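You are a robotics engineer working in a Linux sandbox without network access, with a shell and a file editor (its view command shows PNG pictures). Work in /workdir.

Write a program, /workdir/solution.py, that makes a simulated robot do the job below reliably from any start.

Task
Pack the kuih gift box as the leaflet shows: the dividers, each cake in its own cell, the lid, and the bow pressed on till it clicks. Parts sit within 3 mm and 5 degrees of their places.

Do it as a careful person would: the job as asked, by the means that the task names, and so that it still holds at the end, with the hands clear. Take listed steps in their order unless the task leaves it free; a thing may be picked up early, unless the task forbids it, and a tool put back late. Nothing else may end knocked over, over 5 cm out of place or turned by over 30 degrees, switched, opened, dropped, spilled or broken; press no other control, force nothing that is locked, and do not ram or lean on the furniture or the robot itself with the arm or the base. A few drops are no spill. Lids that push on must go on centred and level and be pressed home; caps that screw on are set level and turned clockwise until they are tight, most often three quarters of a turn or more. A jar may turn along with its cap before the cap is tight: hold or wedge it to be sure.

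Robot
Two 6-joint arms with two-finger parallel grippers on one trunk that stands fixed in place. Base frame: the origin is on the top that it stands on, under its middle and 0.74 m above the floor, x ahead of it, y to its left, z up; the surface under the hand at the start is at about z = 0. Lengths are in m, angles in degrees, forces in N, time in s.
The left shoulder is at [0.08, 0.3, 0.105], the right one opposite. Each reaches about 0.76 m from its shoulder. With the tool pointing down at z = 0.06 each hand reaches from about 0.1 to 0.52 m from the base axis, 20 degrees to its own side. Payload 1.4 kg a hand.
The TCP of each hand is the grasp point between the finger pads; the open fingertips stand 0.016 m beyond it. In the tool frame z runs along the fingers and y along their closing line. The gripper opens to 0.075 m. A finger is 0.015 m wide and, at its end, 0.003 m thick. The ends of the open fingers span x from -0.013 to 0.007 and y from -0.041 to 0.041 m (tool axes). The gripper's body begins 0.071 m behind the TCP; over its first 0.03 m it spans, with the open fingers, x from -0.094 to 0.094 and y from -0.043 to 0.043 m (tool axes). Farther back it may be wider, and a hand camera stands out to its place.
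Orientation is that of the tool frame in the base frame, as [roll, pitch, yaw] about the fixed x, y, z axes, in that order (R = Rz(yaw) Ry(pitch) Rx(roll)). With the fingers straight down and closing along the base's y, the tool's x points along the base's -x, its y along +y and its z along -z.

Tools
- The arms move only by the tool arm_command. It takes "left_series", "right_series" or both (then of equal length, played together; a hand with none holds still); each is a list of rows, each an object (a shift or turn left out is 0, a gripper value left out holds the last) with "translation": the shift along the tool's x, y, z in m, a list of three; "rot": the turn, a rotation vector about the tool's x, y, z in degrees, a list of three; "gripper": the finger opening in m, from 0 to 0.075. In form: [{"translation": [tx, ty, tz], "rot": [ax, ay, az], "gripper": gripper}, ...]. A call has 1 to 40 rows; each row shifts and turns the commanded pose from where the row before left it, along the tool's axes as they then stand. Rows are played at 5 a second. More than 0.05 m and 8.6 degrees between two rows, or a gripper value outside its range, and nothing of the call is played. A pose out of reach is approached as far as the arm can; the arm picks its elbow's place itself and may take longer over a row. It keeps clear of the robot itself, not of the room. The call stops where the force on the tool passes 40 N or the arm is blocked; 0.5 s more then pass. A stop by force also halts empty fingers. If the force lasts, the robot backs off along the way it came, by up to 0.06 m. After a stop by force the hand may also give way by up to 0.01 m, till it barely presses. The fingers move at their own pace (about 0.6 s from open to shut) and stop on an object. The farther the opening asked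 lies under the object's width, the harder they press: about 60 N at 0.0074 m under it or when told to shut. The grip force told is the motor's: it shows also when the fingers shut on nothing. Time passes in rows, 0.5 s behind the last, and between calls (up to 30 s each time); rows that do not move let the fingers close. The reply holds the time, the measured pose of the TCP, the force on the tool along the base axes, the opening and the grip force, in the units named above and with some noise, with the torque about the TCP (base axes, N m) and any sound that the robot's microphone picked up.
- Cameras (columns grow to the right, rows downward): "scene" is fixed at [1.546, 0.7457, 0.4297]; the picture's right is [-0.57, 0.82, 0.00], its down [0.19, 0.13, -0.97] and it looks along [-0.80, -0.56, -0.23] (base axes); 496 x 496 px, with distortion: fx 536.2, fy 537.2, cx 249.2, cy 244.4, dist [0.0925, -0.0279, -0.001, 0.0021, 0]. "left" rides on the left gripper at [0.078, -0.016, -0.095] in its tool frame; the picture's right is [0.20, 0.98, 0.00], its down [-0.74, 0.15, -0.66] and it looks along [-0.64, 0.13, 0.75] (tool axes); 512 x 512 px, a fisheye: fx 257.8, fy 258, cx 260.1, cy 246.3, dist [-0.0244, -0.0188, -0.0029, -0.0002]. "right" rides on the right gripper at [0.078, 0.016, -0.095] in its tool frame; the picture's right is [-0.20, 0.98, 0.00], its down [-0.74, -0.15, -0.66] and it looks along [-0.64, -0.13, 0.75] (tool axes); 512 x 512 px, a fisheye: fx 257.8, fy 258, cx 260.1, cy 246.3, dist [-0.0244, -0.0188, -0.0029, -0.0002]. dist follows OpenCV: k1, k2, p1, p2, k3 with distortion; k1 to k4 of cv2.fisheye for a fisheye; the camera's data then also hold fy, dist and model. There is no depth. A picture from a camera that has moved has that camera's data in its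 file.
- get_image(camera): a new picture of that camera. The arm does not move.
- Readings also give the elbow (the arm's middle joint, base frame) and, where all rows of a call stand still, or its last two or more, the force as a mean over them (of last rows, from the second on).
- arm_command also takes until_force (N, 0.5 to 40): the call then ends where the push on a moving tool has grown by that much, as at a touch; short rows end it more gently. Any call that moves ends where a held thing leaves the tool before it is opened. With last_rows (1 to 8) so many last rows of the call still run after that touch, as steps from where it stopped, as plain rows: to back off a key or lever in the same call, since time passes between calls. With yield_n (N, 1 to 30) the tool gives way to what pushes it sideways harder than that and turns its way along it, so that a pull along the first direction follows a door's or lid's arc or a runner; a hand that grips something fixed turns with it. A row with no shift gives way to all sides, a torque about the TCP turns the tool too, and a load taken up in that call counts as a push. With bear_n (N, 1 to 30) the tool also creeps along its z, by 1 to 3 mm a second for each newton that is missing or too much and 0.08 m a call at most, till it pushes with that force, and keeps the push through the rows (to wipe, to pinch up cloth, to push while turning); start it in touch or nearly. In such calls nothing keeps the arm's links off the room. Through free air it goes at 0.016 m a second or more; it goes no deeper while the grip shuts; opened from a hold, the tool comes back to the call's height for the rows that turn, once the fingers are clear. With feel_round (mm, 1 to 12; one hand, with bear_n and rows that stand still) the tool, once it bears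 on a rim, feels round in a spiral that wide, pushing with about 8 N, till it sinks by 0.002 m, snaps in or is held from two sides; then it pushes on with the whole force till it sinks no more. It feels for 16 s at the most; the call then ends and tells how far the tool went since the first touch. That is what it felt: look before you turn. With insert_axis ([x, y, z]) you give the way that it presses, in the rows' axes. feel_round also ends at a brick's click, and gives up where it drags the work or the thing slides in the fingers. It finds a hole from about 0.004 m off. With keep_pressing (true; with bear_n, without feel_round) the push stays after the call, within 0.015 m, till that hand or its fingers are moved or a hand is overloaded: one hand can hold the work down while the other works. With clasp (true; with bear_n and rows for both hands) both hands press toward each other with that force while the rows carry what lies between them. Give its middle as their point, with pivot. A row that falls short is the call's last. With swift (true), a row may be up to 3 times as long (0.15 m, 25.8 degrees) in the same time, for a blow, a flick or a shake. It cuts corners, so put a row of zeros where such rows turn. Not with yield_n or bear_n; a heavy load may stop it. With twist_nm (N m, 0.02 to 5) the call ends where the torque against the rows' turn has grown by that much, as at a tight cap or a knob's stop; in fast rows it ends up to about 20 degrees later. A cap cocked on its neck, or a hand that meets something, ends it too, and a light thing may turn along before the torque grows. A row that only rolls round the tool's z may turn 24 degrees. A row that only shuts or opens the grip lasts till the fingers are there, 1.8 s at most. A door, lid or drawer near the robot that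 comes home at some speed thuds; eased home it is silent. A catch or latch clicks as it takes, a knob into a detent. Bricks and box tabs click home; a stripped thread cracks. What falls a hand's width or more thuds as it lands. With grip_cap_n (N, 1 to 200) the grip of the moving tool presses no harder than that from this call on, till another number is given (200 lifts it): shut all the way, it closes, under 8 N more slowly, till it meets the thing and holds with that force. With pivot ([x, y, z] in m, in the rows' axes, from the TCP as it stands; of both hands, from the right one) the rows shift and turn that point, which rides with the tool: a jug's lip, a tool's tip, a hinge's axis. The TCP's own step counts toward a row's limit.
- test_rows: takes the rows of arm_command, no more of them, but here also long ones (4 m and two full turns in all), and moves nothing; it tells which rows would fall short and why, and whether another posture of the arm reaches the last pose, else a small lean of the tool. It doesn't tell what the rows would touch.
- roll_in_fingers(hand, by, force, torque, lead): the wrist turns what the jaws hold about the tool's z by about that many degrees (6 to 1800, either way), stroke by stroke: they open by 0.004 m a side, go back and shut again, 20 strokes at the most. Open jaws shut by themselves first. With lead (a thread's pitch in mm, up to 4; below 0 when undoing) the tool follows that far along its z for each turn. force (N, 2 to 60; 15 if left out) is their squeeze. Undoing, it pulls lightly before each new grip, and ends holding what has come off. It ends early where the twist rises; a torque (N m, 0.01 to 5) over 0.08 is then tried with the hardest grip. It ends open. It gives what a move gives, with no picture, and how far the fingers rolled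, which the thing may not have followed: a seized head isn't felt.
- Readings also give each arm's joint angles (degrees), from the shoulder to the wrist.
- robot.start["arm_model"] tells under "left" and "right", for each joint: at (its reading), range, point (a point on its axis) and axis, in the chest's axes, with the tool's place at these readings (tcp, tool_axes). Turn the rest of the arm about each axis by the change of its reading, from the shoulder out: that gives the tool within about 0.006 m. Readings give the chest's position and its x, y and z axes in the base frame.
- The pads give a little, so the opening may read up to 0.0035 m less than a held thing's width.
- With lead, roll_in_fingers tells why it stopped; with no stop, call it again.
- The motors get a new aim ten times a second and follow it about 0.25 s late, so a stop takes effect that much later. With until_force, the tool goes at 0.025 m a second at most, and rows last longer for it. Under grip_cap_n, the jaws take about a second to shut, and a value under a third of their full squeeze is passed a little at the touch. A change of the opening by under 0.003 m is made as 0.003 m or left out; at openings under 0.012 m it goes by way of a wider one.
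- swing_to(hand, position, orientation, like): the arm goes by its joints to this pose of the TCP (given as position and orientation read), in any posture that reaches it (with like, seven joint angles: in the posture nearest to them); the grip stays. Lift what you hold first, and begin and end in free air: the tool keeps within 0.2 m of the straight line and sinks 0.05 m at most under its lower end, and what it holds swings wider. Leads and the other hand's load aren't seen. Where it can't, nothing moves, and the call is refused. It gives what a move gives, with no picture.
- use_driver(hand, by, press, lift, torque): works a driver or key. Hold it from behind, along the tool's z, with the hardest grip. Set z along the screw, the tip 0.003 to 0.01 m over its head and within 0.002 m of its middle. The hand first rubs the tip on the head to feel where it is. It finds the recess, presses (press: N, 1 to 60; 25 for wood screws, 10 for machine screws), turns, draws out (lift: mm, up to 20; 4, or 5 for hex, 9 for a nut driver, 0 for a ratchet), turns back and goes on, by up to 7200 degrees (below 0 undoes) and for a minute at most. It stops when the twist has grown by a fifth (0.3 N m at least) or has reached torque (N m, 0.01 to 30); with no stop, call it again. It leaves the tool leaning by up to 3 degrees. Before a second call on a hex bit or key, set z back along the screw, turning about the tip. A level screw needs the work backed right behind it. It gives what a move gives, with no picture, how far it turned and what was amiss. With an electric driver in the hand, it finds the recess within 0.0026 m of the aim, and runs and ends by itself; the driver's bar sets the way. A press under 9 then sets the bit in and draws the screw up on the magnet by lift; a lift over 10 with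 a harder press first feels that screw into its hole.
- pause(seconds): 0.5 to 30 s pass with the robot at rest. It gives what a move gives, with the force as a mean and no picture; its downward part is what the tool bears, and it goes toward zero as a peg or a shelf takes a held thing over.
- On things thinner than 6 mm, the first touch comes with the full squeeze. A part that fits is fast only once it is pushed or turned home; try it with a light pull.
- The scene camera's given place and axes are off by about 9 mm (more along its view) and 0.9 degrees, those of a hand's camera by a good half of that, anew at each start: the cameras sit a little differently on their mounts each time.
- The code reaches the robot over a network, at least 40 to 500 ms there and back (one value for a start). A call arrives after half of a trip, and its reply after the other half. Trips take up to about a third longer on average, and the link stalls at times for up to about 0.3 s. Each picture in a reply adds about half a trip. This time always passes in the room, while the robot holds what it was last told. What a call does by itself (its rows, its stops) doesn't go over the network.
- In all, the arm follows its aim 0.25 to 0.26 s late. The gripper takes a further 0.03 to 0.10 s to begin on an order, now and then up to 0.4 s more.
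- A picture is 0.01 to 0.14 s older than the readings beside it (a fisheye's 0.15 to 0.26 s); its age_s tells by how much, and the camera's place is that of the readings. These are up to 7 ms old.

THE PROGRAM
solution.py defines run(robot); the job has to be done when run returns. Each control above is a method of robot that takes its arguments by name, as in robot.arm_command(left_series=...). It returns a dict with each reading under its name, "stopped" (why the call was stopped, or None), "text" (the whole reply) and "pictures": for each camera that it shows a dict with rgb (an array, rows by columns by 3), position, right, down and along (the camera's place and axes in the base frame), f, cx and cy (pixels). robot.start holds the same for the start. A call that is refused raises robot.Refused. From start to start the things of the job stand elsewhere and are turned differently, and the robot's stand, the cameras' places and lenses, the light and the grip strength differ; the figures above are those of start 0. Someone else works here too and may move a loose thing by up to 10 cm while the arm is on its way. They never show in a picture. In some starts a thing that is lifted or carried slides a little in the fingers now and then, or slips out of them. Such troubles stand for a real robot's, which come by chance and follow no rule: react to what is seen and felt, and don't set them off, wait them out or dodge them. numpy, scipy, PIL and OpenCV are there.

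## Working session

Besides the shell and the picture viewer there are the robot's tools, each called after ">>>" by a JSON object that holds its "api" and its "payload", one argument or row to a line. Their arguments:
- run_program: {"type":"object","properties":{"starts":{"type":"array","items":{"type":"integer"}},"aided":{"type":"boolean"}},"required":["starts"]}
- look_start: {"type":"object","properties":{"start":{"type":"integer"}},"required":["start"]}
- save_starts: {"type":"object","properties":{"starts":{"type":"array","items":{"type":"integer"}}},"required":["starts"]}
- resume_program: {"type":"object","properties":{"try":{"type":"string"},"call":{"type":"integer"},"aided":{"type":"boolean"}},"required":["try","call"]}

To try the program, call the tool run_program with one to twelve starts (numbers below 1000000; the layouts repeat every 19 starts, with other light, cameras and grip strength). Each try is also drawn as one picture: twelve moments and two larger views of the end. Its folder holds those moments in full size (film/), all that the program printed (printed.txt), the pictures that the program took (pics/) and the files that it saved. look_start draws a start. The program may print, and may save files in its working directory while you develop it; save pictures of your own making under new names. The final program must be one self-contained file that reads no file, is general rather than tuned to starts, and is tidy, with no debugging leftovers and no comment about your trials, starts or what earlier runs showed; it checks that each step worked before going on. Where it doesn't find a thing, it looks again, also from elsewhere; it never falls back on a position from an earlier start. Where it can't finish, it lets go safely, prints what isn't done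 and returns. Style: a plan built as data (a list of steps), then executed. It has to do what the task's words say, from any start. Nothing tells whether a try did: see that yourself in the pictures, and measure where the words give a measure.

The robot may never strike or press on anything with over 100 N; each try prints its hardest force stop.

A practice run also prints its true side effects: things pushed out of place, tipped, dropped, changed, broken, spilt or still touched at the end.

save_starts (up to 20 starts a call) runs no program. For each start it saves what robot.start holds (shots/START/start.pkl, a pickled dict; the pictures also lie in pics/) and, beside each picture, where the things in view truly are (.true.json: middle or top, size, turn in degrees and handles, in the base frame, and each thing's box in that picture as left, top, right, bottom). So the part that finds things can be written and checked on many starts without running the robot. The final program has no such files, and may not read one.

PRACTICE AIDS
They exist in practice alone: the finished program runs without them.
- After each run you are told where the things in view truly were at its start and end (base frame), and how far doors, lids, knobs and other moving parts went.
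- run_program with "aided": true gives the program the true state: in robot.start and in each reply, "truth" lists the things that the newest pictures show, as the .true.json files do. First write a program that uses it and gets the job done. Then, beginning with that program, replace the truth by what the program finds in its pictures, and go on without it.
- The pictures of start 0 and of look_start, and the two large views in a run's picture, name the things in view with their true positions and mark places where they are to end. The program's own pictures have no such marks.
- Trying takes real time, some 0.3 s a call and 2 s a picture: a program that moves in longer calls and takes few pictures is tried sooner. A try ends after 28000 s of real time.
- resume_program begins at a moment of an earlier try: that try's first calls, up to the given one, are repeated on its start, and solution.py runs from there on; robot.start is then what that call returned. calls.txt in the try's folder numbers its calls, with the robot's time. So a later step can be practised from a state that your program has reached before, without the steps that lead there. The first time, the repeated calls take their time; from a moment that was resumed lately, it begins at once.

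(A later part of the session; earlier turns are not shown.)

```bash
cd /workdir/dev; cat src/f_arm.py src/g_world.py
```

```text
# ---------------------------------------------------------------- moving

class Setback(Exception):
    """A move or a check did not go as meant; the things in doubt are looked for and the step is tried afresh."""

    def __init__(self, what, *doubted):
        super().__init__(what)
        self.doubted = doubted


FRICTION = np.array([.14, .35, .13, .2, .22, .17]) * DEG     # how far each joint trails its command
STIFFNESS = 550                                              # of the arm in touch (N a metre)


class Arm(Eye):
    """One arm. Poses are true ones in the base frame, except aim: the commanded pose, as the robot reads it."""

    def __init__(self, robot, belief, side):
        super().__init__(belief, side, robot.start)
        self.robot, self.aim, self.lead = robot, self.told(robot.start), np.zeros(6)
        self.held, self.reply, self.clicks, self.shunned = None, robot.start, 0, []
        self.camera_y = round(self.camera.local[1, 3] / MM)

    @property
    def q(self):
        return self.flange.q

    @property
    def pose(self):
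        return self.tool.pose

    @property
    def force(self):
        return np.array(self.reply.get(self.side + '_mean force', self.reply[self.side + '_ft_force']))

    @property
    def squeeze(self):
        return self.reply[self.side + '_grip_force']

    def joints_for(self, poses):
        return self.flange.joints_for(poses)

    def strain(self, q):
        """How awkward each posture is: 0 at best, infinite where a joint is at its end or the reach runs out."""
        room = np.minimum(q - self.chain.low, self.chain.high - q) / DEG
        room[..., 2] = np.minimum(room[..., 2], (q[..., 2] / DEG - 10) / 2)
        dislike = sum(6 * np.exp(-(norm(q - shunned) / .25) ** 2) for shunned in self.shunned)
        return np.where(room.min(-1) > 1, (4 / (np.maximum(room, 1) + 3)).sum(-1) - .4 + dislike, np.inf)

    def balls(self, q, opening=None):
        """Balls that fill the hand and the arm's links in each posture."""
        opening = self.opening if opening is None else opening
        hand = carry(self.flange.pose_at(q), hand_balls(round(opening / MM), self.camera_y))
        parts = np.array([0, .4, .7, 1, 1.2, 1.45, 1.7, 2, 2.5])
        links = np.maximum(1 - abs(parts[:, None] - np.arange(4)), 0) @ self.chain.links(q)
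        radii = np.broadcast_to(np.array([50, 40, 40, 55, 65, 55, 45, 42, 42])[:, None] * MM, links.shape[:-1] + (1,))
        return np.concatenate([hand, np.concatenate([links, radii], -1)], -2)

    def send(self, poses, grip=None, **options):
        """Commands these poses, one a row; tells why the robot stopped short, if it did."""
        steps = untwist(inv(np.r_[[self.aim], poses[:-1]]) @ poses)
        rows = [dict(translation=step[:3].tolist(), rot=(step[3:] / DEG).tolist()) for step in steps]
        if grip is not None:
            rows[0]['gripper'] = float(np.clip(grip, 0, .075))
        for first in range(0, len(rows), 40):
            self.reply = self.robot.arm_command(**{self.side + '_series': rows[first:first + 40]}, **options)
            self.aim = poses[min(first + 40, len(rows)) - 1]
            self.moved(self.chain.joints(self.told(self.reply)))
            self.opening = self.reply[self.side + '_width']
            self.clicks += any(sound in str(self.reply.get('heard')) for sound in ('snap', 'click'))
            balked = 'out of reach' in self.reply['text']
            if balked:
                self.shunned.append(self.chain.joints(poses[-1]))
            if self.reply['stopped'] or balked:
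                self.aim, self.lead = self.told(self.reply), np.zeros(6)
                return self.reply['stopped'] or 'out of reach'

    def follow(self, path, stride, free=False, **options):
        """Moves through these postures by at most stride a row, leading each joint by its friction."""
        path = np.r_[[self.q], path]
        fine = np.concatenate([np.linspace(a, b, 12)[1:] for a, b in zip(path, path[1:])])
        start, leads = self.chain.joints(self.aim), [self.lead]
        for change in np.diff(fine, axis=0, prepend=path[:1]):
            leads.append(np.clip(leads[-1] + 3 * change, -FRICTION, FRICTION))
        fine = np.r_[[start], fine + leads[1:] + np.linspace(1, 0, len(fine))[:, None] * (start - self.q - self.lead)]
        poses = self.chain.tool(fine)
        steps = untwist(inv(poses[:-1]) @ poses[1:])
        way = np.r_[0, np.cumsum(np.maximum(norm(steps[:, :3]) / stride,
                                            norm(steps[:, 3:]) / min(stride * 5, 7.5 * DEG)) + 1e-9)]
        marks = np.linspace(0, way[-1], int(way[-1]) + 2)[1:]
        if way[-1] > 2:
            marks = np.r_[marks[0] / 3, marks[:-1], marks[-1] - marks[0] / 3, marks[-1]]
        rows = np.stack([np.interp(marks, way, joint) for joint in fine.T], -1)
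        rows = np.r_[rows, rows[-1:].repeat(2 * free, 0)]
        self.lead = leads[-1]
        stopped = self.send(self.chain.tool(rows), **options)
        if free and not stopped:
            self.aim = self.chain.tool(rows[-1] + .3 * (self.q + self.lead - rows[-1]))
        return stopped

    def line(self, *goals, stride=.01, **options):
        """Moves the tool straight to each of these poses in turn."""
        poses = [between(a, b, np.linspace(0, 1, 9)[1:]) for a, b in zip([self.pose, *goals], goals)]
        path = self.joints_for(np.concatenate(poses) @ inv(self.tool.local))
        if path[-1, 2] < 2 * DEG or (path[3:] < self.chain.low).any() or (path[3:] > self.chain.high).any():
            raise Setback('the way is out of reach')
        return self.follow(path, stride, **options)

    def miss(self, goal, lever=.04):
        """How far the tool is from a pose; height counts half, a turn as it shows at the end of the lever."""
        return np.hypot(norm((goal - self.pose)[:3, 3] * [1, 1, .5]), lever * apart(goal, self.pose)[1])

    def settle(self, goal, within=.8 * MM, lever=.04):
        """Brings the tool to rest closely at a pose in free air."""
        for _ in range(5):
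            if self.miss(goal, lever) < within:
                return
            if self.line(goal, free=True) or (self.pose - goal)[2, 3] > 5 * MM and self.force[2] > 10:
                raise Setback('the hand met something')

    def press(self, force):
        """Leans straight down, harder and harder, till the tool bears this force or something clicks."""
        clicks = self.clicks
        for _ in range(16):
            depth = np.clip((force + 2 - self.force[2]) / STIFFNESS, 3 * MM, 8 * MM)
            if self.send((shift(z=-depth) @ self.aim)[None].repeat(3, 0)) or self.clicks > clicks or self.force[2] > force:
                break
        self.send(between(self.aim, shift(z=-2 * MM) @ self.told(self.reply), [.25, .5, .75, 1]))
        return self.clicks > clicks

    def grip(self, opening, force=200):
        """Moves the fingers till they rest, pressing with no more than this force."""
        self.send(self.aim[None].repeat(2 if force > 8 else 5, 0), grip=opening, grip_cap_n=force)
        for _ in range(4):
            before = self.opening
            if abs(before - opening) < 1.6 * MM or self.squeeze > min(force, 40) * .7:
                break
            self.send(self.aim[None].repeat(2, 0))
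            if abs(self.opening - before) < .4 * MM:
                break
# ---------------------------------------------------------------- the table

STOCK = ['box', 'tray', 'rack', 'leaflet', 'lid', 'bow', 'red cake'] + 2 * [
    'yellow divider', 'white divider', 'pink cake', 'yellow cake', 'blue cake', 'green cake']
CELL = 6 * MM
GRID = np.stack(np.meshgrid(np.arange(-.05, 1.05, CELL), np.arange(-.75, .75, CELL), indexing='ij'), -1)
ROUGH = spread(15, 15, .5, .1, .1, 12)          # how well a thing's pose is known when it is first spotted
ASKEW = spread(3, 3, 3, 3, 3, 3)
IN_SLOTS = spread(.4, 1.5, 3, 1, 2, 1)
IN_RACK = spread(2, .5, .3, .5, .1, .3)
SNUG = spread(.3, .3, .3, .1, .1, .3)


class World:
    """Both arms, and everything on the table as far as it is known."""

    def __init__(self, robot):
        self.robot, self.belief = robot, Belief()
        self.arms = [Arm(robot, self.belief, side) for side in ('left', 'right')]
        self.things = [Thing(self.belief, kind) for kind in STOCK]
        self.box, self.tray, self.rack, self.leaflet, self.lid, self.bow = self.things[:6]
        self.probe = Node(self.belief, None, np.eye(4), ROUGH)
        self.bare = np.zeros(GRID.shape[:2], bool)
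        self.looks = 0

    def found(self, *but):
        return [thing for thing in self.things if thing.found and thing not in but]

    def contents(self, *holders):
        return [thing for thing in self.found() if thing.parent in holders]

    def other(self, arm):
        return self.arms[arm is self.arms[0]]

    def look(self, arm, *wanted):
        """Takes a picture with this hand, follows the things that are known and seeks those that are not.

        Tells whether the wanted things were all seen in it.
        """
        arm.take(self.robot.get_image(camera=arm.side)['pictures'][arm.side], arm.held is None)
        self.looks += 1
        self.mask_robot(arm)
        if arm.held:
            arm.held.squeeze(arm.opening)
        eye = arm.camera.pose[:3, 3]
        things = [thing for thing in self.things if not self.covered(thing)]
        for thing in sorted(things, key=lambda t: (t is not self.box, -t.shape.radius / norm(t.pose[:3, 3] - eye))):
            if thing.found:
                self.track(arm, thing, thing in wanted)
        for thing in things:
            if not thing.found:
                self.seek(arm, thing, .64)
            elif (thing.missed or thing in wanted and thing.merit < .8) and thing.parent is None:
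                self.seek(arm, thing, max(.72, thing.merit + .06))
        self.chart(arm)
        return all(thing.seen == self.looks for thing in wanted)

    def mask_robot(self, arm):
        view, seen_from, other = arm.view, inv(arm.camera.pose), self.other(arm)
        view.cover(TRUNK, seen_from)
        for *centre, radius in carry(seen_from, other.balls(other.q)):
            size = np.arcsin(min((radius + .012) / norm(centre), 1)) * view.focus[0] * 1.15
            cv2.circle(view.clear, view.project(np.array(centre)).round().astype(int).tolist(), int(size), 0, -1)

    def judge(self, arm, node, shape, others, slack):
        """Matches a shape near a node's pose, and rates the match by its edges and its tints."""
        match = arm.match(node, shape, others, slack)
        pose = inv(arm.camera.pose) @ node.pose @ twist(match.offset)
        match.area, match.agrees = arm.view.agreement(shape, pose, arm.scene(others))
        match.merit = min((match.share + min(match.agrees, .9)) / 2, match.share + .17) * (match.length > 60)
        return match

    def blur(self, thing):
        return BLUR * dict(tray=8, leaflet=8, rack=4).get(thing.kind, 1)

    def covered(self, thing):
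        return self.lid.parent is self.box and self.box in (thing, thing.parent) and thing not in (self.lid, self.bow)

    def holder(self, thing):
        return next((arm for arm in self.arms if arm.held is thing), None)

    def slack(self, thing):
        """How far a thing may have moved unnoticed, by where it is."""
        if self.holder(thing):
            return thing.play()
        return dict(divider=IN_SLOTS, lid=ASKEW, bow=ASKEW).get(thing.family, NUDGE) if thing.parent is self.box else NUDGE

    def track(self, arm, thing, wanted):
        """Refines a thing's pose if the picture shows it, and marks it as missed if it should but does not."""
        slack = self.slack(thing)
        match = self.judge(arm, thing, thing.shape, self.found(thing), slack / 3)
        believed = best = thing.local
        for sunk in (0, .009, .018) if self.holder(thing) else (0,):
            if wanted and match.merit < (.65 if sunk else .8):
                thing.local = believed @ shift(z=-sunk)
                wide = self.judge(arm, thing, thing.shape, self.found(thing), 2.5 * slack)
                if wide.merit > max(match.merit + .1, .72) and wide.length > .6 * match.length:
                    match, best = wide, thing.local
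                    self.belief.loosen(thing, 2.5 * slack)
        thing.local = best
        thing.merit = match.merit
        if match.merit > .62 or match.share > .45 + 30 / (match.length + 1):
            arm.accept(thing, match, self.blur(thing), slack)
            thing.missed, thing.seen = False, self.looks
        elif match.area > 400 and match.length > 90 and match.merit < .45 or match.area > 150 and match.agrees < .25:
            thing.missed = thing is not self.leaflet

    def unexplained(self, arm, thing, others):
        """The pixels that show neither the robot nor a known thing that could be taken for this one."""
        view, clear = arm.view, arm.view.clear
        view.clear = clear.copy()
        for known in others:
            if not known.missed and known not in (self.box, self.lid) and (known is not self.tray or 'cake' not in thing.kind):
                view.cover(known.shape, inv(arm.camera.pose) @ known.pose, 2)
        free, view.clear = view.clear, clear
        return free

    def places(self, step):
        places = GRID[::step, ::step].reshape(-1, 2)
        if self.leaflet.found:
            places = places[(places - self.leaflet.pose[:2, 3]) @ self.leaflet.pose[:2, 0] > -.25]
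        return places

    def seek(self, arm, thing, least):
        """Looks for a thing anywhere in the picture, and takes the best match with more than the least merit."""
        kind = thing.kind
        if 'divider' in kind and not self.rack.found or 'cake' in kind and not self.tray.found:
            return
        others = [other for other in self.found(thing) if other.parent is not thing]
        shape, look, best = SHAPES[kind], LOOKS[kind], None
        if thing is self.rack:
            load = [(part.kind, part.local) for part in self.contents(thing)] if thing.found else SLOTS
            shape, look = rack_shape(load), LOOKS['full rack'] if len(load) > 2 else look
        places = self.places(3 if thing is self.leaflet else 2 if thing in (self.box, self.tray) else 1)
        for pose, score in arm.view.spot(look, arm.camera.pose, self.unexplained(arm, thing, others), places, 4):
            if norm(pose[:3, 3] - arm.camera.pose[:3, 3]) > .8 or thing is self.leaflet and score < .68:
                continue
            for turn in [0] if look[0] or kind in ('bow', 'red cake') else [0, 30, 60]:
                guess = pose @ flat(0, 0, turn * DEG, self.level(kind, pose))
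                self.probe.put(None, guess, ROUGH)
                match = self.judge(arm, self.probe, shape, others, SNUG)
                fit = guess @ twist(match.offset)
                if DEBUG and kind in DEBUG:
                    print('   seek', kind, fit[:2, 3].round(2), 'sc %.2f sh %.2f len %d area %d agr %.2f' % (score, match.share, match.length, match.area, match.agrees))
                if match.merit > least and not any(twin.kind == kind and norm((twin.pose - fit)[:3, 3]) < .015 for twin in others):
                    least, best = match.merit, (guess, match)
            if least > .88:
                break
        if best:
            known, yaw = thing.found, yaw_of(thing.pose)
            thing.put(None, best[0], ROUGH)
            arm.accept(thing, best[1], self.blur(thing))
            if known:
                thing.relabel(np.round((yaw - yaw_of(thing.pose)) / thing.period) * thing.period)
            thing.found, thing.missed, thing.seen, thing.merit = True, False, self.looks, least
            if thing is self.rack and not known:
                self.fill_rack()

    def fill_rack(self):
        for kind, slot in SLOTS:
            divider = next(thing for thing in self.things if thing.kind == kind and not thing.found)
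            divider.put(self.rack, self.rack.pose @ slot, IN_RACK)
            divider.found = True

    def level(self, kind, pose):
        """The height of what a thing of this kind stands on at this place."""
        for holder, height in ((self.tray, 4 * MM), (self.box, FLOOR)):
            if holder.found and holder.kind != kind and (abs((inv(holder.pose) @ pose)[:2, 3]) < holder.shape.high[0]).all():
                return height
        return 0.

    def chart(self, arm):
        """Notes the spots of the table that this picture shows to be bare."""
        if any(thing.seen == self.looks for thing in self.things):
            points = apply(inv(arm.camera.pose), np.insert(GRID, 2, 0, -1))
            bare = cv2.erode(arm.view.tints['table'] * arm.view.clear, np.ones((5, 5)))
            self.bare |= (arm.view.sample(bare, arm.view.project(points)) > .8) & (norm(points) < .7)

    @staticmethod
    def cells(points):
        """Where points lie on the grid, as pixels."""
        return ((points[..., :2] - GRID[0, 0]) / CELL)[..., ::-1]

    def floor_plan(self, *but, balls=()):
        """For each spot of the grid, how far it is from the table's edge, the things on it and these balls."""
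        def fill(image, points):
            return cv2.fillConvexPoly(image, cv2.convexHull(self.cells(points).round().astype(np.int32)), 1)

        standing = [apply(thing.pose, thing.bulk.corners[0]) for thing in self.found() if thing.parent is None]
        spanned, taken = np.zeros((2, *self.bare.shape), np.uint8)
        self.bare |= cv2.dilate(fill(spanned, np.concatenate(standing)), np.ones((9, 9))) > 0
        for thing in self.found(*but):
            for corners in thing.bulk.corners * (thing.parent not in but):
                fill(taken, apply(thing.pose, corners))
        for ball in balls:
            if ball[2] - ball[3] < RIM + 8 * MM:
                cv2.circle(taken, self.cells(ball).round().astype(int).tolist(), round(ball[3] / CELL), 1, -1)
        table = cv2.morphologyEx(self.bare.astype(np.uint8), cv2.MORPH_CLOSE, np.ones((15, 15)))
        taken[TRUNK.gap(np.eye(4), np.insert(GRID, [2, 2], .02, -1)[..., None, :]) < 0] = 1
        return cv2.distanceTransform(table * (1 - taken), cv2.DIST_L2, 5) * CELL
```

```bash
cd /workdir/dev; cat src/h_moves.py src/e_eye.py; cat xf.py; cat lg.sh res.sh
```

```text
# ---------------------------------------------------------------- getting about

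def leaning(tilt):
    """The tool pointing down and ahead along x, tilted by so many degrees from upright."""
    return about(1, np.pi - np.asarray(tilt) * DEG)


def raised(poses, up, back=0.):
    return shift(z=up) @ poses @ shift(z=-back)


def stance(arm, heading, out, up, tilt):
    """The posture with the TCP at this heading (degrees), distance and height from the arm's base."""
    return arm.chain.joints(frame(arm.chain.base) @ about(2, np.asarray(heading) * DEG) @ shift(out, 0, up) @ leaning(tilt))


TUCKED = (.2, .32, 45)
# Where each hand looks from when things are sought: heading toward the other arm, distance, height, tilt.
LOOKOUTS = [(0, .22, .32, 45), (35, .28, .25, 22), (65, .27, .25, 22), (35, .3, .32, 50), (-10, .28, .25, 22)]
FAR_LOOKOUTS = [(heading, out, up, tilt) for out, up, tilt in ((.45, .2, 40), (.3, .17, 10), (.56, .16, 45))
                for heading in (20, 45, -5, 70, -30, 90)]
TRAVEL = np.array([.45, .35, .3, .2, .15, .1])      # roughly how far each joint carries the hand (m a radian)


class Mover(World):
    """Moves the arms so that they keep clear of everything."""

    def __init__(self, robot):
        super().__init__(robot)
        self.dice = np.random.default_rng(1)

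    def room(self, arm, q, opening=None, but=(), load=None, alone=False):
        """The least gap between the arm in each posture, with its load, and anything else."""
        balls, other = arm.balls(q, opening), self.other(arm)
        hand, own = balls[..., :-9, :], balls[..., -9:-6, :]
        balls = np.delete(balls, -9, -2)
        if load is not None:
            balls = np.concatenate([carry(arm.flange.pose_at(q) @ load[1], load[0].bulk.balls), balls], -2)
        theirs = other.balls(other.q)[np.r_[0, 1, -25:0]]
        gaps = [(balls[..., 2] - balls[..., 3]).min(-1), TRUNK.gap(np.eye(4), np.delete(balls, [-8, -7], -2))]
        for some, more, spare in [(hand, own, .01)] + [(balls[..., ::2, :], theirs, .05)] * (not alone):
            apart = norm(some[..., :, None, :3] - more[..., None, :, :3]) - some[..., 3:] - more[..., None, :, 3]
            gaps.append(apart.min((-1, -2)) - spare)
        for thing in self.found(arm.held, *but):
            gaps.append(thing.bulk.gap(thing.pose, balls) - .008 * (thing is self.leaflet))
        return np.min(gaps, 0)

    def route(self, arm, goal, margin=.014):
        """The shortest clear way to a posture over straight stretches of the joints, or None."""
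        load = arm.held and (arm.held, arm.held.local)
        ends = np.array([arm.q, goal])
        tools, rooms = arm.flange.pose_at(ends), self.room(arm, ends, load=load)
        lifted = [arm.joints_for(raised(tools, up, back)) for up, back in ((.02, .02), (.04, 0), (.05, .05), (.1, .05), (.15, .15))]
        headings = np.sort(ends[:, 0]) / DEG + [-40, 40]
        drawn = stance(arm, *self.dice.uniform([headings[0], .2, .1, 10], [headings[1], .55, .35, 55], (40, 4)).T)
        drawn[:, 4:] = self.dice.random((40, 1)) * ends[self.dice.integers(2, size=40), 4:]
        stops = np.concatenate([*lifted, stance(arm, ends[:, 0] / DEG, *TUCKED), drawn])
        stops = stops[np.isfinite(arm.strain(stops))]
        stops = np.r_[ends, stops[self.room(arm, stops, load=load) > margin]]
        lengths = norm((stops[:, None] - stops) * TRAVEL) + .03
        checked = set()
        while True:
            before = dijkstra(lengths, indices=1, return_predecessors=True)[1]
            if before[0] < 0:
                return None
            way = [0]
            while way[-1] != 1:
                way.append(before[way[-1]])
            for a, b in set(zip(way, way[1:])) - checked:
                q = np.linspace(stops[a], stops[b], int(lengths[a, b] / .012) + 2)
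                away = norm(arm.flange.pose_at(q)[:, None, :3, 3] - tools[:, :3, 3])
                if (self.room(arm, q, load=load) < np.minimum((rooms - MM + .15 * away).min(1), margin)).any():
                    lengths[a, b] = lengths[b, a] = 0
                    break
                checked.add((a, b))
            else:
                return stops[way[1:]]

    def go(self, arm, goal, grip=None):
        """Travels to a posture."""
        way = self.route(arm, goal)
        if way is None:
            raise Setback('no clear way')
        for q in way:
            if arm.follow([q], .025 if arm.held else .04, free=True, grip=grip):
                raise Setback('the arm was stopped on its way')

    def park(self, arm):
        """Tucks an arm in, turned away from the other one."""
        q = stance(arm, np.array([40, 25, 10, -5, -20, -35]) * np.sign(arm.chain.base[1]), *TUCKED)
        q = q[np.argmax(np.minimum(self.room(arm, q), .025))]
        if norm(q - arm.q) > .1:
            self.go(arm, q)

    def use(self, arm):
        """Gets the other arm out of this one's way."""
        self.park(self.other(arm))
        return arm

    def rise(self):
        """Lifts both hands from where they start, before anything is known of the table."""
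        for arm in self.arms:
            arm.follow([stance(arm, arm.q[0] / DEG, *place) for place in ((.33, .2, 15), (.22, .32, 45))], .04)

    def complete(self):
        return all(thing.found and not thing.missed for thing in self.things)

    def scan(self, lookouts, done):
        """Looks from one lookout after the other until done says so."""
        for arm in self.arms:
            for k, (heading, *place) in enumerate(lookouts):
                q = stance(arm, -heading * np.sign(arm.chain.base[1]), *place)
                if done():
                    return True
                if np.isfinite(arm.strain(q)) and self.room(arm, q, .075) > .02 and self.route(arm, q) is not None:
                    self.go(arm, q, grip=(.075, .05, .03, .015)[k % 4])
                    self.look(arm)
            self.go(arm, stance(arm, 0, *TUCKED))
        return done()

    def vantages(self, arm, point):
        """Postures from which this hand's camera has the point in free view, the best first."""
        heading = np.arctan2(*(point - arm.chain.base)[1::-1])
        turn, tilt, far = self.dice.uniform([-40, 0, .2], [40, 55, .5], (300, 3)).T
        poses = (frame(point) @ about(2, heading + turn * DEG) @ leaning(tilt)
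                 @ frame(far[:, None] * [.25, 0, -.97] - arm.camera.local[:3, 3]))
        q = arm.joints_for(poses)
        cost = arm.strain(q) + 8 * far + tilt / 60 + self.dice.random(300) * .5
        best = np.argsort(cost)[:min(40, np.isfinite(cost).sum())]
        best = best[self.room(arm, q[best]) > .025]
        return [(cost[k], arm, q[k]) for k in best]

    def inspect(self, thing):
        """Looks at a thing from close by, from elsewhere if need be, and at last all over the table."""
        for _ in range(3):
            choices = [choice for arm in self.arms for choice in self.vantages(arm, thing.pose[:3, 3])[:1]]
            if choices:
                _, arm, q = min(choices, key=lambda choice: choice[0])
                self.go(self.use(arm), q)
                if self.look(arm, thing):
                    return
        thing.missed = True
        if not any(self.scan(lookouts, lambda: not thing.missed) for lookouts in (LOOKOUTS, FAR_LOOKOUTS)):
            raise Setback(f'the {thing.kind} is nowhere to be seen')

    def survey(self):
        """Finds everything, and learns on the way how the arms and cameras truly stand."""
        self.scan(LOOKOUTS, lambda: False)
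        if self.leaflet.found:
            self.scan(FAR_LOOKOUTS, lambda: all(thing.found for thing in self.things))
        missing = [thing.kind for thing in self.things if not thing.found]
        if missing:
            raise Setback('not found: ' + ', '.join(missing))
IN_PADS = spread(3, .4, 3, .5, 3, .5)           # how far a held thing may slide unnoticed, in the tool's axes


class Thing(Node):
    """A thing on the table. Its pose counts once it is found; it is missed while it is not seen where it was."""

    def __init__(self, belief, kind):
        super().__init__(belief, None, np.eye(4), np.zeros(6))
        self.kind, self.shape, self.bulk = kind, SHAPES[kind], BULKS[kind]
        self.found, self.missed, self.seen, self.merit = False, False, -2, 0.
        self.family, self.taken_at, self.home = kind.split()[-1], None, None
        self.period = PERIODS.get(kind, 90) * DEG

    def put(self, parent, pose, sigma):
        super().put(parent, pose, sigma)
        self.shape = (TOPS if isinstance(parent, Thing) and self.kind in TOPS else SHAPES)[self.kind]

    def play(self):
        """The ways in which a held thing may slide in the pads, in its own axes; the lid may also spin."""
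        return np.c_[adjoint(inv(self.local)) * IN_PADS, spread(.3, .3, .3, .1, .1, 3 * (self.kind == 'lid')) * np.eye(6)]

    def squeeze(self, opening):
        """A cake or the bow gives way between the pads."""
        if self.family in ('cake', 'bow'):
            shape = SHAPES[self.kind]
            self.shape = shape.squeezed(self.local[1, :3], np.clip(opening / 2 / shape.high[1], .5, 1))


GROUND = Shape([('table', brick((-1500, 1500), (-1500, 1500), (-10, 0)))])
WOBBLE = spread(.6, .6, .6, .15, .15, .15)      # what the arm's model leaves unexplained in a new posture
BLUR = spread(.25, .25, .25, .12, .12, .12)     # what a match gets wrong however clear the picture is
NUDGE = spread(3, 3, .3, .1, .1, 3)             # how far a resting thing may have been pushed unnoticed


class Eye:
    """One hand's tool and camera as nodes of the filter."""

    def __init__(self, belief, side, start):
        self.belief, self.side = belief, side
        self.chain = Chain(start['arm_model'][side], np.round(start['chest position'], 3))
        picture = start['pictures'][side]
        axes = np.array([picture['right'], picture['down'], picture['along']]).T
        read = self.told(start)
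        self.flange = Flange(belief, self.chain, self.chain.joints(read))
        self.tool = Node(belief, self.flange, np.eye(4), WOBBLE)
        mount = inv(read) @ frame(picture['position'], Rotation.from_matrix(axes).as_matrix())
        self.camera = Node(belief, self.tool, mount, spread(3.5, 3.5, 3.5, .5, .5, .5))
        self.opening, self.balance, self.view = start[side + '_width'], PALETTE[0], None

    def told(self, reply):
        turn = Rotation.from_euler('xyz', reply[self.side + '_orientation'], degrees=True)
        return frame(reply[self.side + '_position'], turn.as_matrix())

    def moved(self, q):
        """Takes in new motor angles: the gears' play changes sides and the unexplained error fades."""
        flange, change = self.flange, q - self.flange.q
        flange.q, flange.lash = q, np.clip(flange.lash - change[0], -flange.LASH, flange.LASH)
        keep = np.exp(-norm(change) / .6)
        self.tool.local = twist(keep * untwist(self.tool.local))
        self.belief.loosen(self.tool, WOBBLE * np.sqrt(1 - keep ** 2), keep)

    def take(self, picture, empty):
        """Makes a picture the current view; empty fingers in it tell how the camera sits."""
        self.view = View(picture, self.camera.pose, self.balance)
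        self.balance, hand = self.view.balance, hand_shape(round(self.opening / MM * 2) / 2)
        self.fingers = None
        if empty:
            self.fingers = match = self.match(self.tool, hand, [], spread(.3, .3, .3, .1, .1, .1))
            if match.share > .5:
                self.accept(self.tool, match, spread(.5, .3, .5, .5, .5, .5))
        self.view.cover(hand, inv(self.camera.local))

    def relation(self, node):
        """How a node's pose as the camera sees it depends on the filter's state."""
        return adjoint(inv(node.pose)) @ (node.jacobian() - self.camera.jacobian())

    def scene(self, things):
        seen_from = inv(self.camera.pose)
        return [(GROUND, seen_from)] + [(thing.shape, seen_from @ thing.pose) for thing in things]

    def match(self, node, shape, others, slack):
        J = self.relation(node)
        doubt = J @ self.belief.cover @ J.T + covariance(slack)
        return Match(self.view, shape, inv(self.camera.pose) @ node.pose, doubt, self.scene(others))

    def accept(self, node, match, blur=BLUR, slack=None):
        """Feeds a match to the filter. One that disagrees with it is put down to the thing having moved."""
        J, soften = self.relation(node), np.linalg.inv(np.eye(6) + match.weight * blur ** 2)
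        weight, pull = soften @ match.weight, soften @ match.pull
        doubt = J @ self.belief.cover @ J.T
        scaled = np.linalg.solve(np.eye(6) + weight @ doubt, pull)
        rest = match.offset - doubt @ scaled
        match.surprise = scaled @ doubt @ scaled + rest @ weight @ rest
        if slack is not None and match.surprise > 20:
            self.belief.loosen(node, slack)
        self.belief.fuse(J, weight, pull)
import sys;sys.path.insert(0,'/workdir/dev')
from harness import *
def job(W):
    try:W.rise();W.persist(W.survey);steps(W,range(15));print('ALL DONE')
    except Setback as e:print('GAVE UP',e);ck(W,'fail')
    W.let_go()
def run(robot):main(robot,job)
#!/bin/bash
# lg.sh RUN from-pattern n : compact log
sed 's/ miss.*//; s/stopped in row \([0-9]*\) ([a-z ]*): the held thing left the tool.*/LEFT@\1/; s/; the commanded pose.*//; s/lag \[[^]]*\] //; s/  */ /g; s/\[ /[/g' ../runs/$1/log.txt | grep -A${3:-30} -m1 -- "$2" | cut -c1-${W:-150}
#!/bin/bash
# res.sh RUN k0 [k1]: builds a solution that resumes at step k0
cd /workdir/dev; sed "s/RUN/$1/; s/K0/$2/g; s/K1/${3:-15}/" xr.py > /tmp/xr.py; python3 build.py /tmp/xr.py; grep "CK $2 " ../runs/$1/log.txt
```

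```bash
cd /workdir/dev; cat src/i_ways.py
```

```text
# ---------------------------------------------------------------- choosing grips

def pinch(x, low, tilt):
    """The tool in a thing's axes, its pads at x and its lowest point at low (mm), tilted by so many degrees."""
    rise = 9 * np.sin(abs(tilt) * DEG) + 8 * np.cos(tilt * DEG)
    return shift(x * MM, 0, (low + rise) * MM) @ leaning(tilt) @ shift(2 * MM, 0, -6 * MM)


def fingertip(tilt):
    """The tool, tilted by so many degrees, with its shut fingertips at the origin."""
    return leaning(tilt) @ shift(-np.minimum(3 + np.asarray(tilt) / 3, 6.5) * MM, 0, -14.5 * MM)


def side_tip(tilt, roll):
    """The tool, tilted, splayed and rolled onto either side, with its lower fingertip at the origin."""
    return leaning(tilt) @ about(2, roll * np.pi / 2) @ shift(-3 * MM, roll * (SPLAY / 2 + 2.7 * MM), -14 * MM)


@contextlib.contextmanager
def supposing(places):
    """Lets things stand elsewhere, each on what it stands on now, for the length of a thought."""
    known = {thing: thing.local for thing in places}
    try:
        for thing in places:
            thing.local = places[thing]
        yield
    finally:
        for thing in places:
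            thing.local = known[thing]


def shares(steps):
    """Weights for these steps by which each family of parts counts the same."""
    families = [step.family for step in steps]
    return np.array([1 / families.count(family) / len(set(families)) for family in families])


class Hold:
    """The ways to grip a kind of thing: variants (tool pose, cost), each in all turns of the thing's symmetry.

    The fingers open by spare beyond its width, and never shut farther on a soft thing than it gives (mm).
    """

    def __init__(self, turns, variants, width, spare, force, give=None):
        poses, costs = zip(*variants)
        self.turns = about(2, np.arange(turns) * 2 * np.pi / turns)[:, None]
        self.grasps = self.turns @ np.array(poses)
        self.costs, self.width, self.spare, self.force = np.array(costs), width * MM, spare * MM, force
        self.shut = (width - give) * MM if give else 0


def upright(low, tilts, cost=0):
    return [(pinch(0, low, tilt), cost + ((tilt - 12) / 30) ** 2) for tilt in tilts]


CAKE_TILTS = (-8, 2, 12, 20, 28, 35, 42)
DIVIDER = Hold(2, [(pinch(x, 12.5, tilt), (tilt / 50) ** 4 + max(-x - 50 + tilt / 3, 0) ** 2 / 1500)
                   for x in (-77, -70, -62, -54, -46, -8) for tilt in (0, 10, 20, 28, 35, 41, 46, 50, 53, 55)]
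               + [(pinch(-83, 12.5, tilt), (tilt / 50) ** 4 + .5) for tilt in (46, 50, 53, 56, 59)], 3, 14, 200)
HOLDS = {
    'yellow divider': DIVIDER,
    'white divider': DIVIDER,
    **{tint + ' cake': Hold(4, upright(6, CAKE_TILTS) + upright(13, CAKE_TILTS, 1.5), 32, 18.4, 2, 7.7)
       for tint in ('pink', 'yellow', 'blue', 'green')},
    'red cake': Hold(24, upright(4.5, CAKE_TILTS), 33.7, 19, 2, 7.7),
    'lid': Hold(4, [(about(2, turn * DEG) @ pose, cost) for turn in range(0, 90, 15)
                    for pose, cost in upright(21.5, (0, 10, 18, 25, 32, 38, 44))], 15.6, 22, 200),
    'bow': Hold(24, upright(13, CAKE_TILTS), 45, 17, 2, 13.5),
    'box': Hold(4, [(shift(0, 91.5 * MM) @ about(2, turn) @ pinch(x, 23, tilt), (tilt / 45) ** 2 + abs(x) / 150)
                    for turn in (0, np.pi) for x in (-59, 0, 59) for tilt in (0, 12, 24, 36, 46)], 3, 18, 30),
}
PICK_LIFTS = ((0, 0), (.012, .003), (.028, .028))       # up and back along the tool: at the thing, above it, hovering
PUT_LIFTS = ((0, 0), (.05, 0))
DRAW = 55 * MM                                          # how far a divider may be drawn out and still stand in its slot
SPLAY = 50 * MM
LID_BEARINGS = square(78, 16, 3)                        # where a fingertip may bear on the lid to slide it (mm)
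FOOTPRINTS = dict(box=(92, 92), lid=(96, 96), rack=(89, 60))      # half their sides (mm)


def footing(plan, thing, poses):
    """The least room round a flat thing at each pose."""
    points = np.array(brick(*np.linspace(-1, 1, 13) * np.c_[list(FOOTPRINTS[thing.kind])], [0]))
    return View.sample(plan, World.cells(apply(poses, points * MM))).min(-1)


class Slides:
    """The poses to which a flat thing can be slid over a floor plan, and how long the way to each is."""

    def __init__(self, thing, plan, turns=0):
        nodes = np.moveaxis(np.mgrid[-35:36, -35:36, -turns:turns + 1], 0, -1)
        self.nodes, self.start, self.steps = nodes.reshape(-1, 3), thing.pose, np.array([.012, .012, 7.5 * DEG])
        home, room = len(self.nodes) // 2, np.full(len(self.nodes), -1.)
        poses = self.poses(self.nodes)
        roomy = View.sample(plan, World.cells(poses[:, :3, 3])) > min(FOOTPRINTS[thing.kind]) * MM - .015
        roomy[home] = True
        room[roomy] = footing(plan, thing, poses[roomy])
        free = np.flatnonzero(room >= min(room[home] - MM, 2 * MM))
        a, b = free[cKDTree(self.nodes[free]).query_pairs(1.8, output_type='ndarray').T]
        weights = norm((self.nodes[a] - self.nodes[b]) * self.steps * [1, 1, .15]) * (1 + 3 * np.exp(.5 - (room[a] + room[b]) / .015))
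        self.lengths, self.before = dijkstra(csr_matrix((weights, (a, b)), room.shape * 2), False, home, True)
        self.goals = np.flatnonzero(np.isfinite(self.lengths))

    def poses(self, nodes):
        x, y, turn = (nodes * self.steps).T
        return shift(x, y) @ self.start @ about(2, turn)

    def path(self, goal):
        """The poses on the way to a goal, smoothed."""
        way = [goal]
        while self.before[way[0]] >= 0:
            way.insert(0, self.before[way[0]])
        nodes = self.nodes[np.pad(way, 2, 'edge')]
        return self.poses((nodes[:-2] + nodes[1:-1] + nodes[2:]) / 3)


@dataclass
class Way:
    """One way to do a step: the arm, the thing, the tool in the thing's axes and the thing's place in the box."""
    cost: float
    arm: Arm
    thing: Thing
    grasp: np.ndarray
    place: np.ndarray


@dataclass
class Haul:
    """One way to slide a thing: the fingers' opening, the thing's poses, the tool's, and where things stand after it."""
    arm: Arm
    thing: Thing
    opening: float
    path: np.ndarray
    poses: np.ndarray
    after: dict

    @property
    def grasp(self):
        return inv(self.path[0]) @ self.poses[0]

    def sweep(self):
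        """Balls that fill the room that it takes."""
        hand = self.arm.balls(self.arm.joints_for(np.r_[self.poses, raised(self.poses, *PICK_LIFTS[-1])]), self.opening)
        return np.concatenate([*hand, *carry(self.path, self.thing.bulk.balls)])


class Planner(Mover):
    """Weighs the grips by reach and by room."""

    def __init__(self, robot):
        super().__init__(robot)
        self.packed, self.clicked, self.setbacks = {}, False, 0

    def gape(self, thing):
        """How far the fingers open to take a thing; in a cell there is less room."""
        hold = HOLDS[thing.kind]
        return hold.width + hold.spare / (2 if thing.family == 'cake' and self.level(thing.kind, thing.pose) == FLOOR else 1)

    def efforts(self, arm, poses, lifts, opening=None, but=()):
        """The cost of having the tool at each pose and above it; room counts if an opening is given."""
        q = arm.joints_for(np.array([raised(poses, *lift) for lift in lifts]))
        cost = arm.strain(q).max(0)
        able = np.isfinite(cost)
        if opening is not None and able.any():
            room = self.room(arm, q[:, able], opening, but, alone=True).min(0)
            cost[able] += np.where(room > MM, 3 * MM / np.maximum(room, MM), np.inf)
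        return cost

    def grasps(self, thing):
        """The tool's possible poses in a thing's axes, by turn and variant; a held thing has but one variant."""
        hold = HOLDS[thing.kind]
        return hold.turns @ inv(thing.local) if self.holder(thing) else hold.grasps

    def picks(self, arm, thing, but=()):
        hold = HOLDS[thing.kind]
        if self.holder(thing):
            return np.where((np.arange(len(hold.turns))[:, None] == 0) & (arm.held is thing), 0, np.inf)
        under = [self.rack] * ('divider' in thing.kind) + [self.tray] * ('cake' in thing.kind)
        return hold.costs + self.efforts(arm, thing.pose @ hold.grasps, PICK_LIFTS, self.gape(thing), (thing, *under, *but))

    def puts(self, arm, step, boxes, but=None):
        places = boxes @ raised(step.place, .008 * ('divider' in step.kind))
        poses = places[..., None, None, :, :] @ self.grasps(self.spares(step)[0])
        return self.efforts(arm, poses, PUT_LIFTS, but and HOLDS[step.kind].width + 5 * MM, but)

    def spares(self, step):
        """The parts that may serve for a step: the one that it has begun with, or else those not yet packed."""
        if step in self.packed:
            return [self.packed[step]]
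        return [thing for thing in self.found(*self.packed.values()) if thing.kind == step.kind]

    def way(self, step, things=None):
        """The best way to do a step with the box where it stands, or None."""
        best, grasps = None, self.grasps(self.spares(step)[0])
        for arm, thing in itertools.product(self.arms, things or self.spares(step)):
            picks = self.picks(arm, thing)
            if np.isfinite(picks).any():
                puts = self.puts(arm, step, self.box.pose, (thing,))
                costs = picks.min(0) + puts.min(0) + .3 * norm(arm.pose[:3, 3] - thing.pose[:3, 3])
                k = (costs + self.dice.random(len(costs)) * max(self.setbacks - 1, 0)).argmin()
                if costs[k] < (best.cost if best else np.inf):
                    grasp = grasps[picks[:, k].argmin(), k]
                    best = Way(costs[k], arm, thing, grasp, step.place @ grasps[puts[:, k].argmin(), k] @ inv(grasp))
        return best

    def drag(self, thing, path, *but):
        """The best haul that leads a thing along a path in a grip, or None; things in but are no obstacle."""
        grasps, gape, choices = HOLDS[thing.kind].grasps.reshape(-1, 4, 4), self.gape(thing), []
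        for arm in (arm for arm in self.arms if arm.held is None):
            cost = self.picks(arm, thing, but).ravel() + arm.strain(arm.joints_for(path[:, None] @ grasps)).max(0)
            choices += [(cost[k], arm, path @ grasps[k]) for k in np.argsort(cost)[:8] if np.isfinite(cost[k])]
        for _, arm, poses in sorted(choices, key=lambda choice: choice[0]):
            q = arm.joints_for(np.r_[poses, [raised(poses[-1], *PICK_LIFTS[-1])]])
            room = self.room(arm, q, gape, (thing, thing.parent, *self.contents(thing, thing.parent or thing), *but), alone=True)
            if np.isfinite(arm.strain(q)).all() and room.min() > (6 * MM if thing is self.box else MM):
                return Haul(arm, thing, gape, path, poses, {thing: path[-1]})

    def beyond(self, points, reach):
        """How far past a reach each point lies from the arm that is nearer to it."""
        return np.maximum(np.min([norm((points - arm.chain.base)[..., :2]) for arm in self.arms], 0) - reach, 0)

    def too_far(self, dividers):
        """How much nearer a divider at each pose has to come for an easy grip; told by where the wrist would be."""
        return self.beyond(apply(dividers, [(-.205, 0, 0), (.205, 0, 0)]), .472).min(-1)

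    def swing(self, but):
        """The rack's pose that has its dividers best in reach; it stays so near its place that it may be left there."""
        rack, plan = self.rack, self.floor_plan(self.rack, *but)
        aside, turn = np.array(brick(np.linspace(-.03, .03, 7), np.linspace(-22, 22, 9) * DEG, [0])).T[:2]
        poses = np.r_[[rack.pose], (rack.pose if rack.home is None else rack.home) @ flat(0, aside, turn)]
        worst = self.too_far(poses[:, None] @ np.array([divider.local for divider in self.contents(rack)])).max(-1)
        fuss = np.array([apart(rack.pose, pose) @ [.1, .02] for pose in poses]) + .01 * (np.arange(len(poses)) > 0)
        rooms = footing(plan, rack, poses)
        return poses[np.where(rooms >= min(rooms[0], 4 * MM), np.maximum(worst - DRAW + .015, 0) + fuss, np.inf).argmin()]

    def tugs(self, *but):
        """The hauls that bring far dividers within reach: each is drawn along its slot, and the first swings the rack."""
        rack, hauls, after = self.rack, [], {}
        goal = self.swing(but) if self.contents(rack) else None
        for divider in sorted(self.contents(rack), key=lambda divider: self.too_far(divider.pose)):
            with supposing(after):
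                start = goal @ divider.local
                ends = start @ shift(np.array([-1, 1]) * min(self.too_far(start) + .01, DRAW) - divider.local[0, 3])
                end = ends[self.too_far(ends).argmin() if self.too_far(start) else 0]
                if self.too_far(start) < .02 or self.too_far(end) > self.too_far(start) - .012:
                    end = start
                if apart(divider.pose, end) @ [1, .1] > .01:
                    parts = np.linspace(0, 1, 6)
                    path = np.r_[between(rack.pose, goal, parts) @ divider.local, between(start, end, parts[1:])]
                    haul = self.drag(divider, path, *but)
                    if haul:
                        haul.after = {rack: goal, divider: inv(goal) @ end}
                        hauls, after = hauls + [haul], after | haul.after
        return hauls

    def touches(self, but):
        """For each arm, the tool poses that have a fingertip on the lid, their costs and the way they lie from its middle."""
        spots, touches = apply(self.lid.pose, np.array(LID_BEARINGS) * MM), []
        tilts, yaws = np.arange(30, 73, 6), np.arange(-30, 31, 10)[:, None, None]
        for arm, roll in itertools.product(self.arms, (-1, 1)):
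            headings = np.arctan2(*(spots - arm.chain.base).T[1::-1]) + yaws * DEG
            poses = (frame(spots) @ about(2, headings) @ side_tip(tilts, roll)[:, None]).reshape(-1, 4, 4)
            costs = self.efforts(arm, raised(poses, 6 * MM), PICK_LIFTS, SPLAY, but) + poses[:, 2, 2] / 3
            sides, able = np.resize(unit((spots - self.lid.pose[:3, 3])[:, :2]), (len(poses), 2)), costs < 1.8
            touches += [(arm, poses[able], costs[able], sides[able])] * int(able.any())
        return touches

    def rub(self, touches, path, *but):
        """The best haul that draws the lid along a path, trailing behind a fingertip; or None."""
        moves, but, least, best = path @ inv(path[0]), (self.lid, *but), 3.5, None
        for arm, starts, efforts, sides in touches:
            askew = 4 * (1 - sides @ unit(moves[-1, :2, 3]))
            some = np.argsort(efforts + askew + self.efforts(arm, moves[-1] @ starts, PICK_LIFTS))[:40]
            poses = moves[:, None] @ starts[some]
            efforts = np.maximum(efforts[some], self.efforts(arm, poses[-1], PICK_LIFTS, SPLAY, but))
            efforts += askew[some] + self.efforts(arm, poses[::3], PICK_LIFTS[:1], SPLAY, but).max(0)
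            if efforts.min() < least:
                least, best = efforts.min(), Haul(arm, self.lid, SPLAY, path, poses[:, efforts.argmin()], {self.lid: path[-1]})
        return best

    def lid_lack(self, poses):
        """How much nearer the lid has to come for an easy grip on its stud."""
        return self.beyond(poses[..., :3, 3], .6)

    def lid_haul(self, *but):
        """The best haul that brings the lid within reach or nearer to it, or None; things in but are no obstacle."""
        but = [*but, *self.contents(*but)]
        slides, touches = Slides(self.lid, self.floor_plan(self.lid, *but)), self.touches(but)
        goals = slides.poses(slides.nodes[slides.goals])
        costs = self.lid_lack(goals) + .1 * slides.lengths[slides.goals]
        for _ in range(40):
            k = costs.argmin()
            if costs[k] > self.lid_lack(self.lid.pose) - .01:
                return None
            haul = self.rub(touches, slides.path(slides.goals[k]), *but)
            if haul:
                return haul
            costs[norm((goals - goals[k])[:, :3, 3]) < .02] = np.inf

    def poke(self, point):
        """The best arm and tool pose to press on a point from above."""
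        tilts, choices = np.arange(0, 50, 5), []
        for arm in self.arms:
            poses = frame(point) @ about(2, np.arctan2(*(point - arm.chain.base)[1::-1])) @ fingertip(tilts)
            costs = self.efforts(arm, poses, ((-.01, 0), (.04, 0))) + tilts / 30 + norm(arm.pose[:3, 3] - point)
            choices.append((costs.min(), arm, poses[costs.argmin()]))
        return min(choices, key=lambda choice: choice[0])[1:]

    def ease(self, steps):
        """What these steps cost on average with the box where it stands; it weighs most that the first can be done."""
        costs = [[way.cost if way else 20 for way in (self.way(step, [thing]) for thing in self.spares(step))] for step in steps]
        return shares(steps) @ [np.mean(each) for each in costs] + 40 * (min(costs[0]) >= 20)

    def guess_ease(self, steps, poses):
        """The same for the box at each of many poses, going by the reach alone."""
        total = np.zeros(len(poses))
        for step, share in zip(steps, shares(steps)):
            costs = np.full((len(self.spares(step)), len(poses)), 20.)
            for arm in self.arms:
                picks = np.array([self.picks(arm, thing, (self.box,)).min(0) for thing in self.spares(step)])
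                if np.isfinite(picks).any():
                    costs = np.minimum(costs, (picks[:, None] + self.puts(arm, step, poses).min(1)).min(-1))
            total += share * costs.mean(0)
        return total

    def stand(self, steps, hauls=()):
        """The haul to a better stand for the box, clear of other hauls, and the turn of its axes there; or None."""
        box, after = self.box, {thing: place for haul in hauls for thing, place in haul.after.items()}
        swept = np.concatenate([haul.sweep() for haul in hauls] + [[(0, 0, 9, 0)]])
        with supposing(after):
            now = self.ease(steps) if box.bulk.gap(box.pose, swept) > 5 * MM else np.inf
        if now < 2:
            return None
        slides = Slides(box, self.floor_plan(box), 12)
        goals = slides.goals[(slides.nodes[slides.goals] @ [1, 1, 0] % 2 == 0) & (slides.nodes[slides.goals, 2] % 2 == 0)]
        goals = goals[footing(self.floor_plan(box, balls=swept), box, slides.poses(slides.nodes[goals])) > .011]
        labels = np.array([0] if self.contents(box) else [0, np.pi / 2])
        goals, labels = np.repeat(goals, len(labels)), np.tile(labels, len(goals))
        poses, fuss = slides.poses(slides.nodes[goals]) @ about(2, labels), .5 + slides.lengths[goals] * .7
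        with supposing(after):
            rough = fuss + self.guess_ease(steps, poses)
        best = None
        for tried in range(60):
            if not rough.min(initial=np.inf) < now - .1 or best and tried > 14:
                break
            k = rough.argmin()
            rough[(norm((poses - poses[k])[:, :3, 3]) < .03) & (abs(wrap(yaw_of(poses) - yaw_of(poses[k]))) < .3)] = np.inf
            with supposing(after | {box: poses[k]}):
                cost = self.ease(steps) + fuss[k]
            drag = cost < now and self.drag(box, slides.path(goals[k]))
            if drag:
                now, best = cost, (drag, labels[k])
        return best
```

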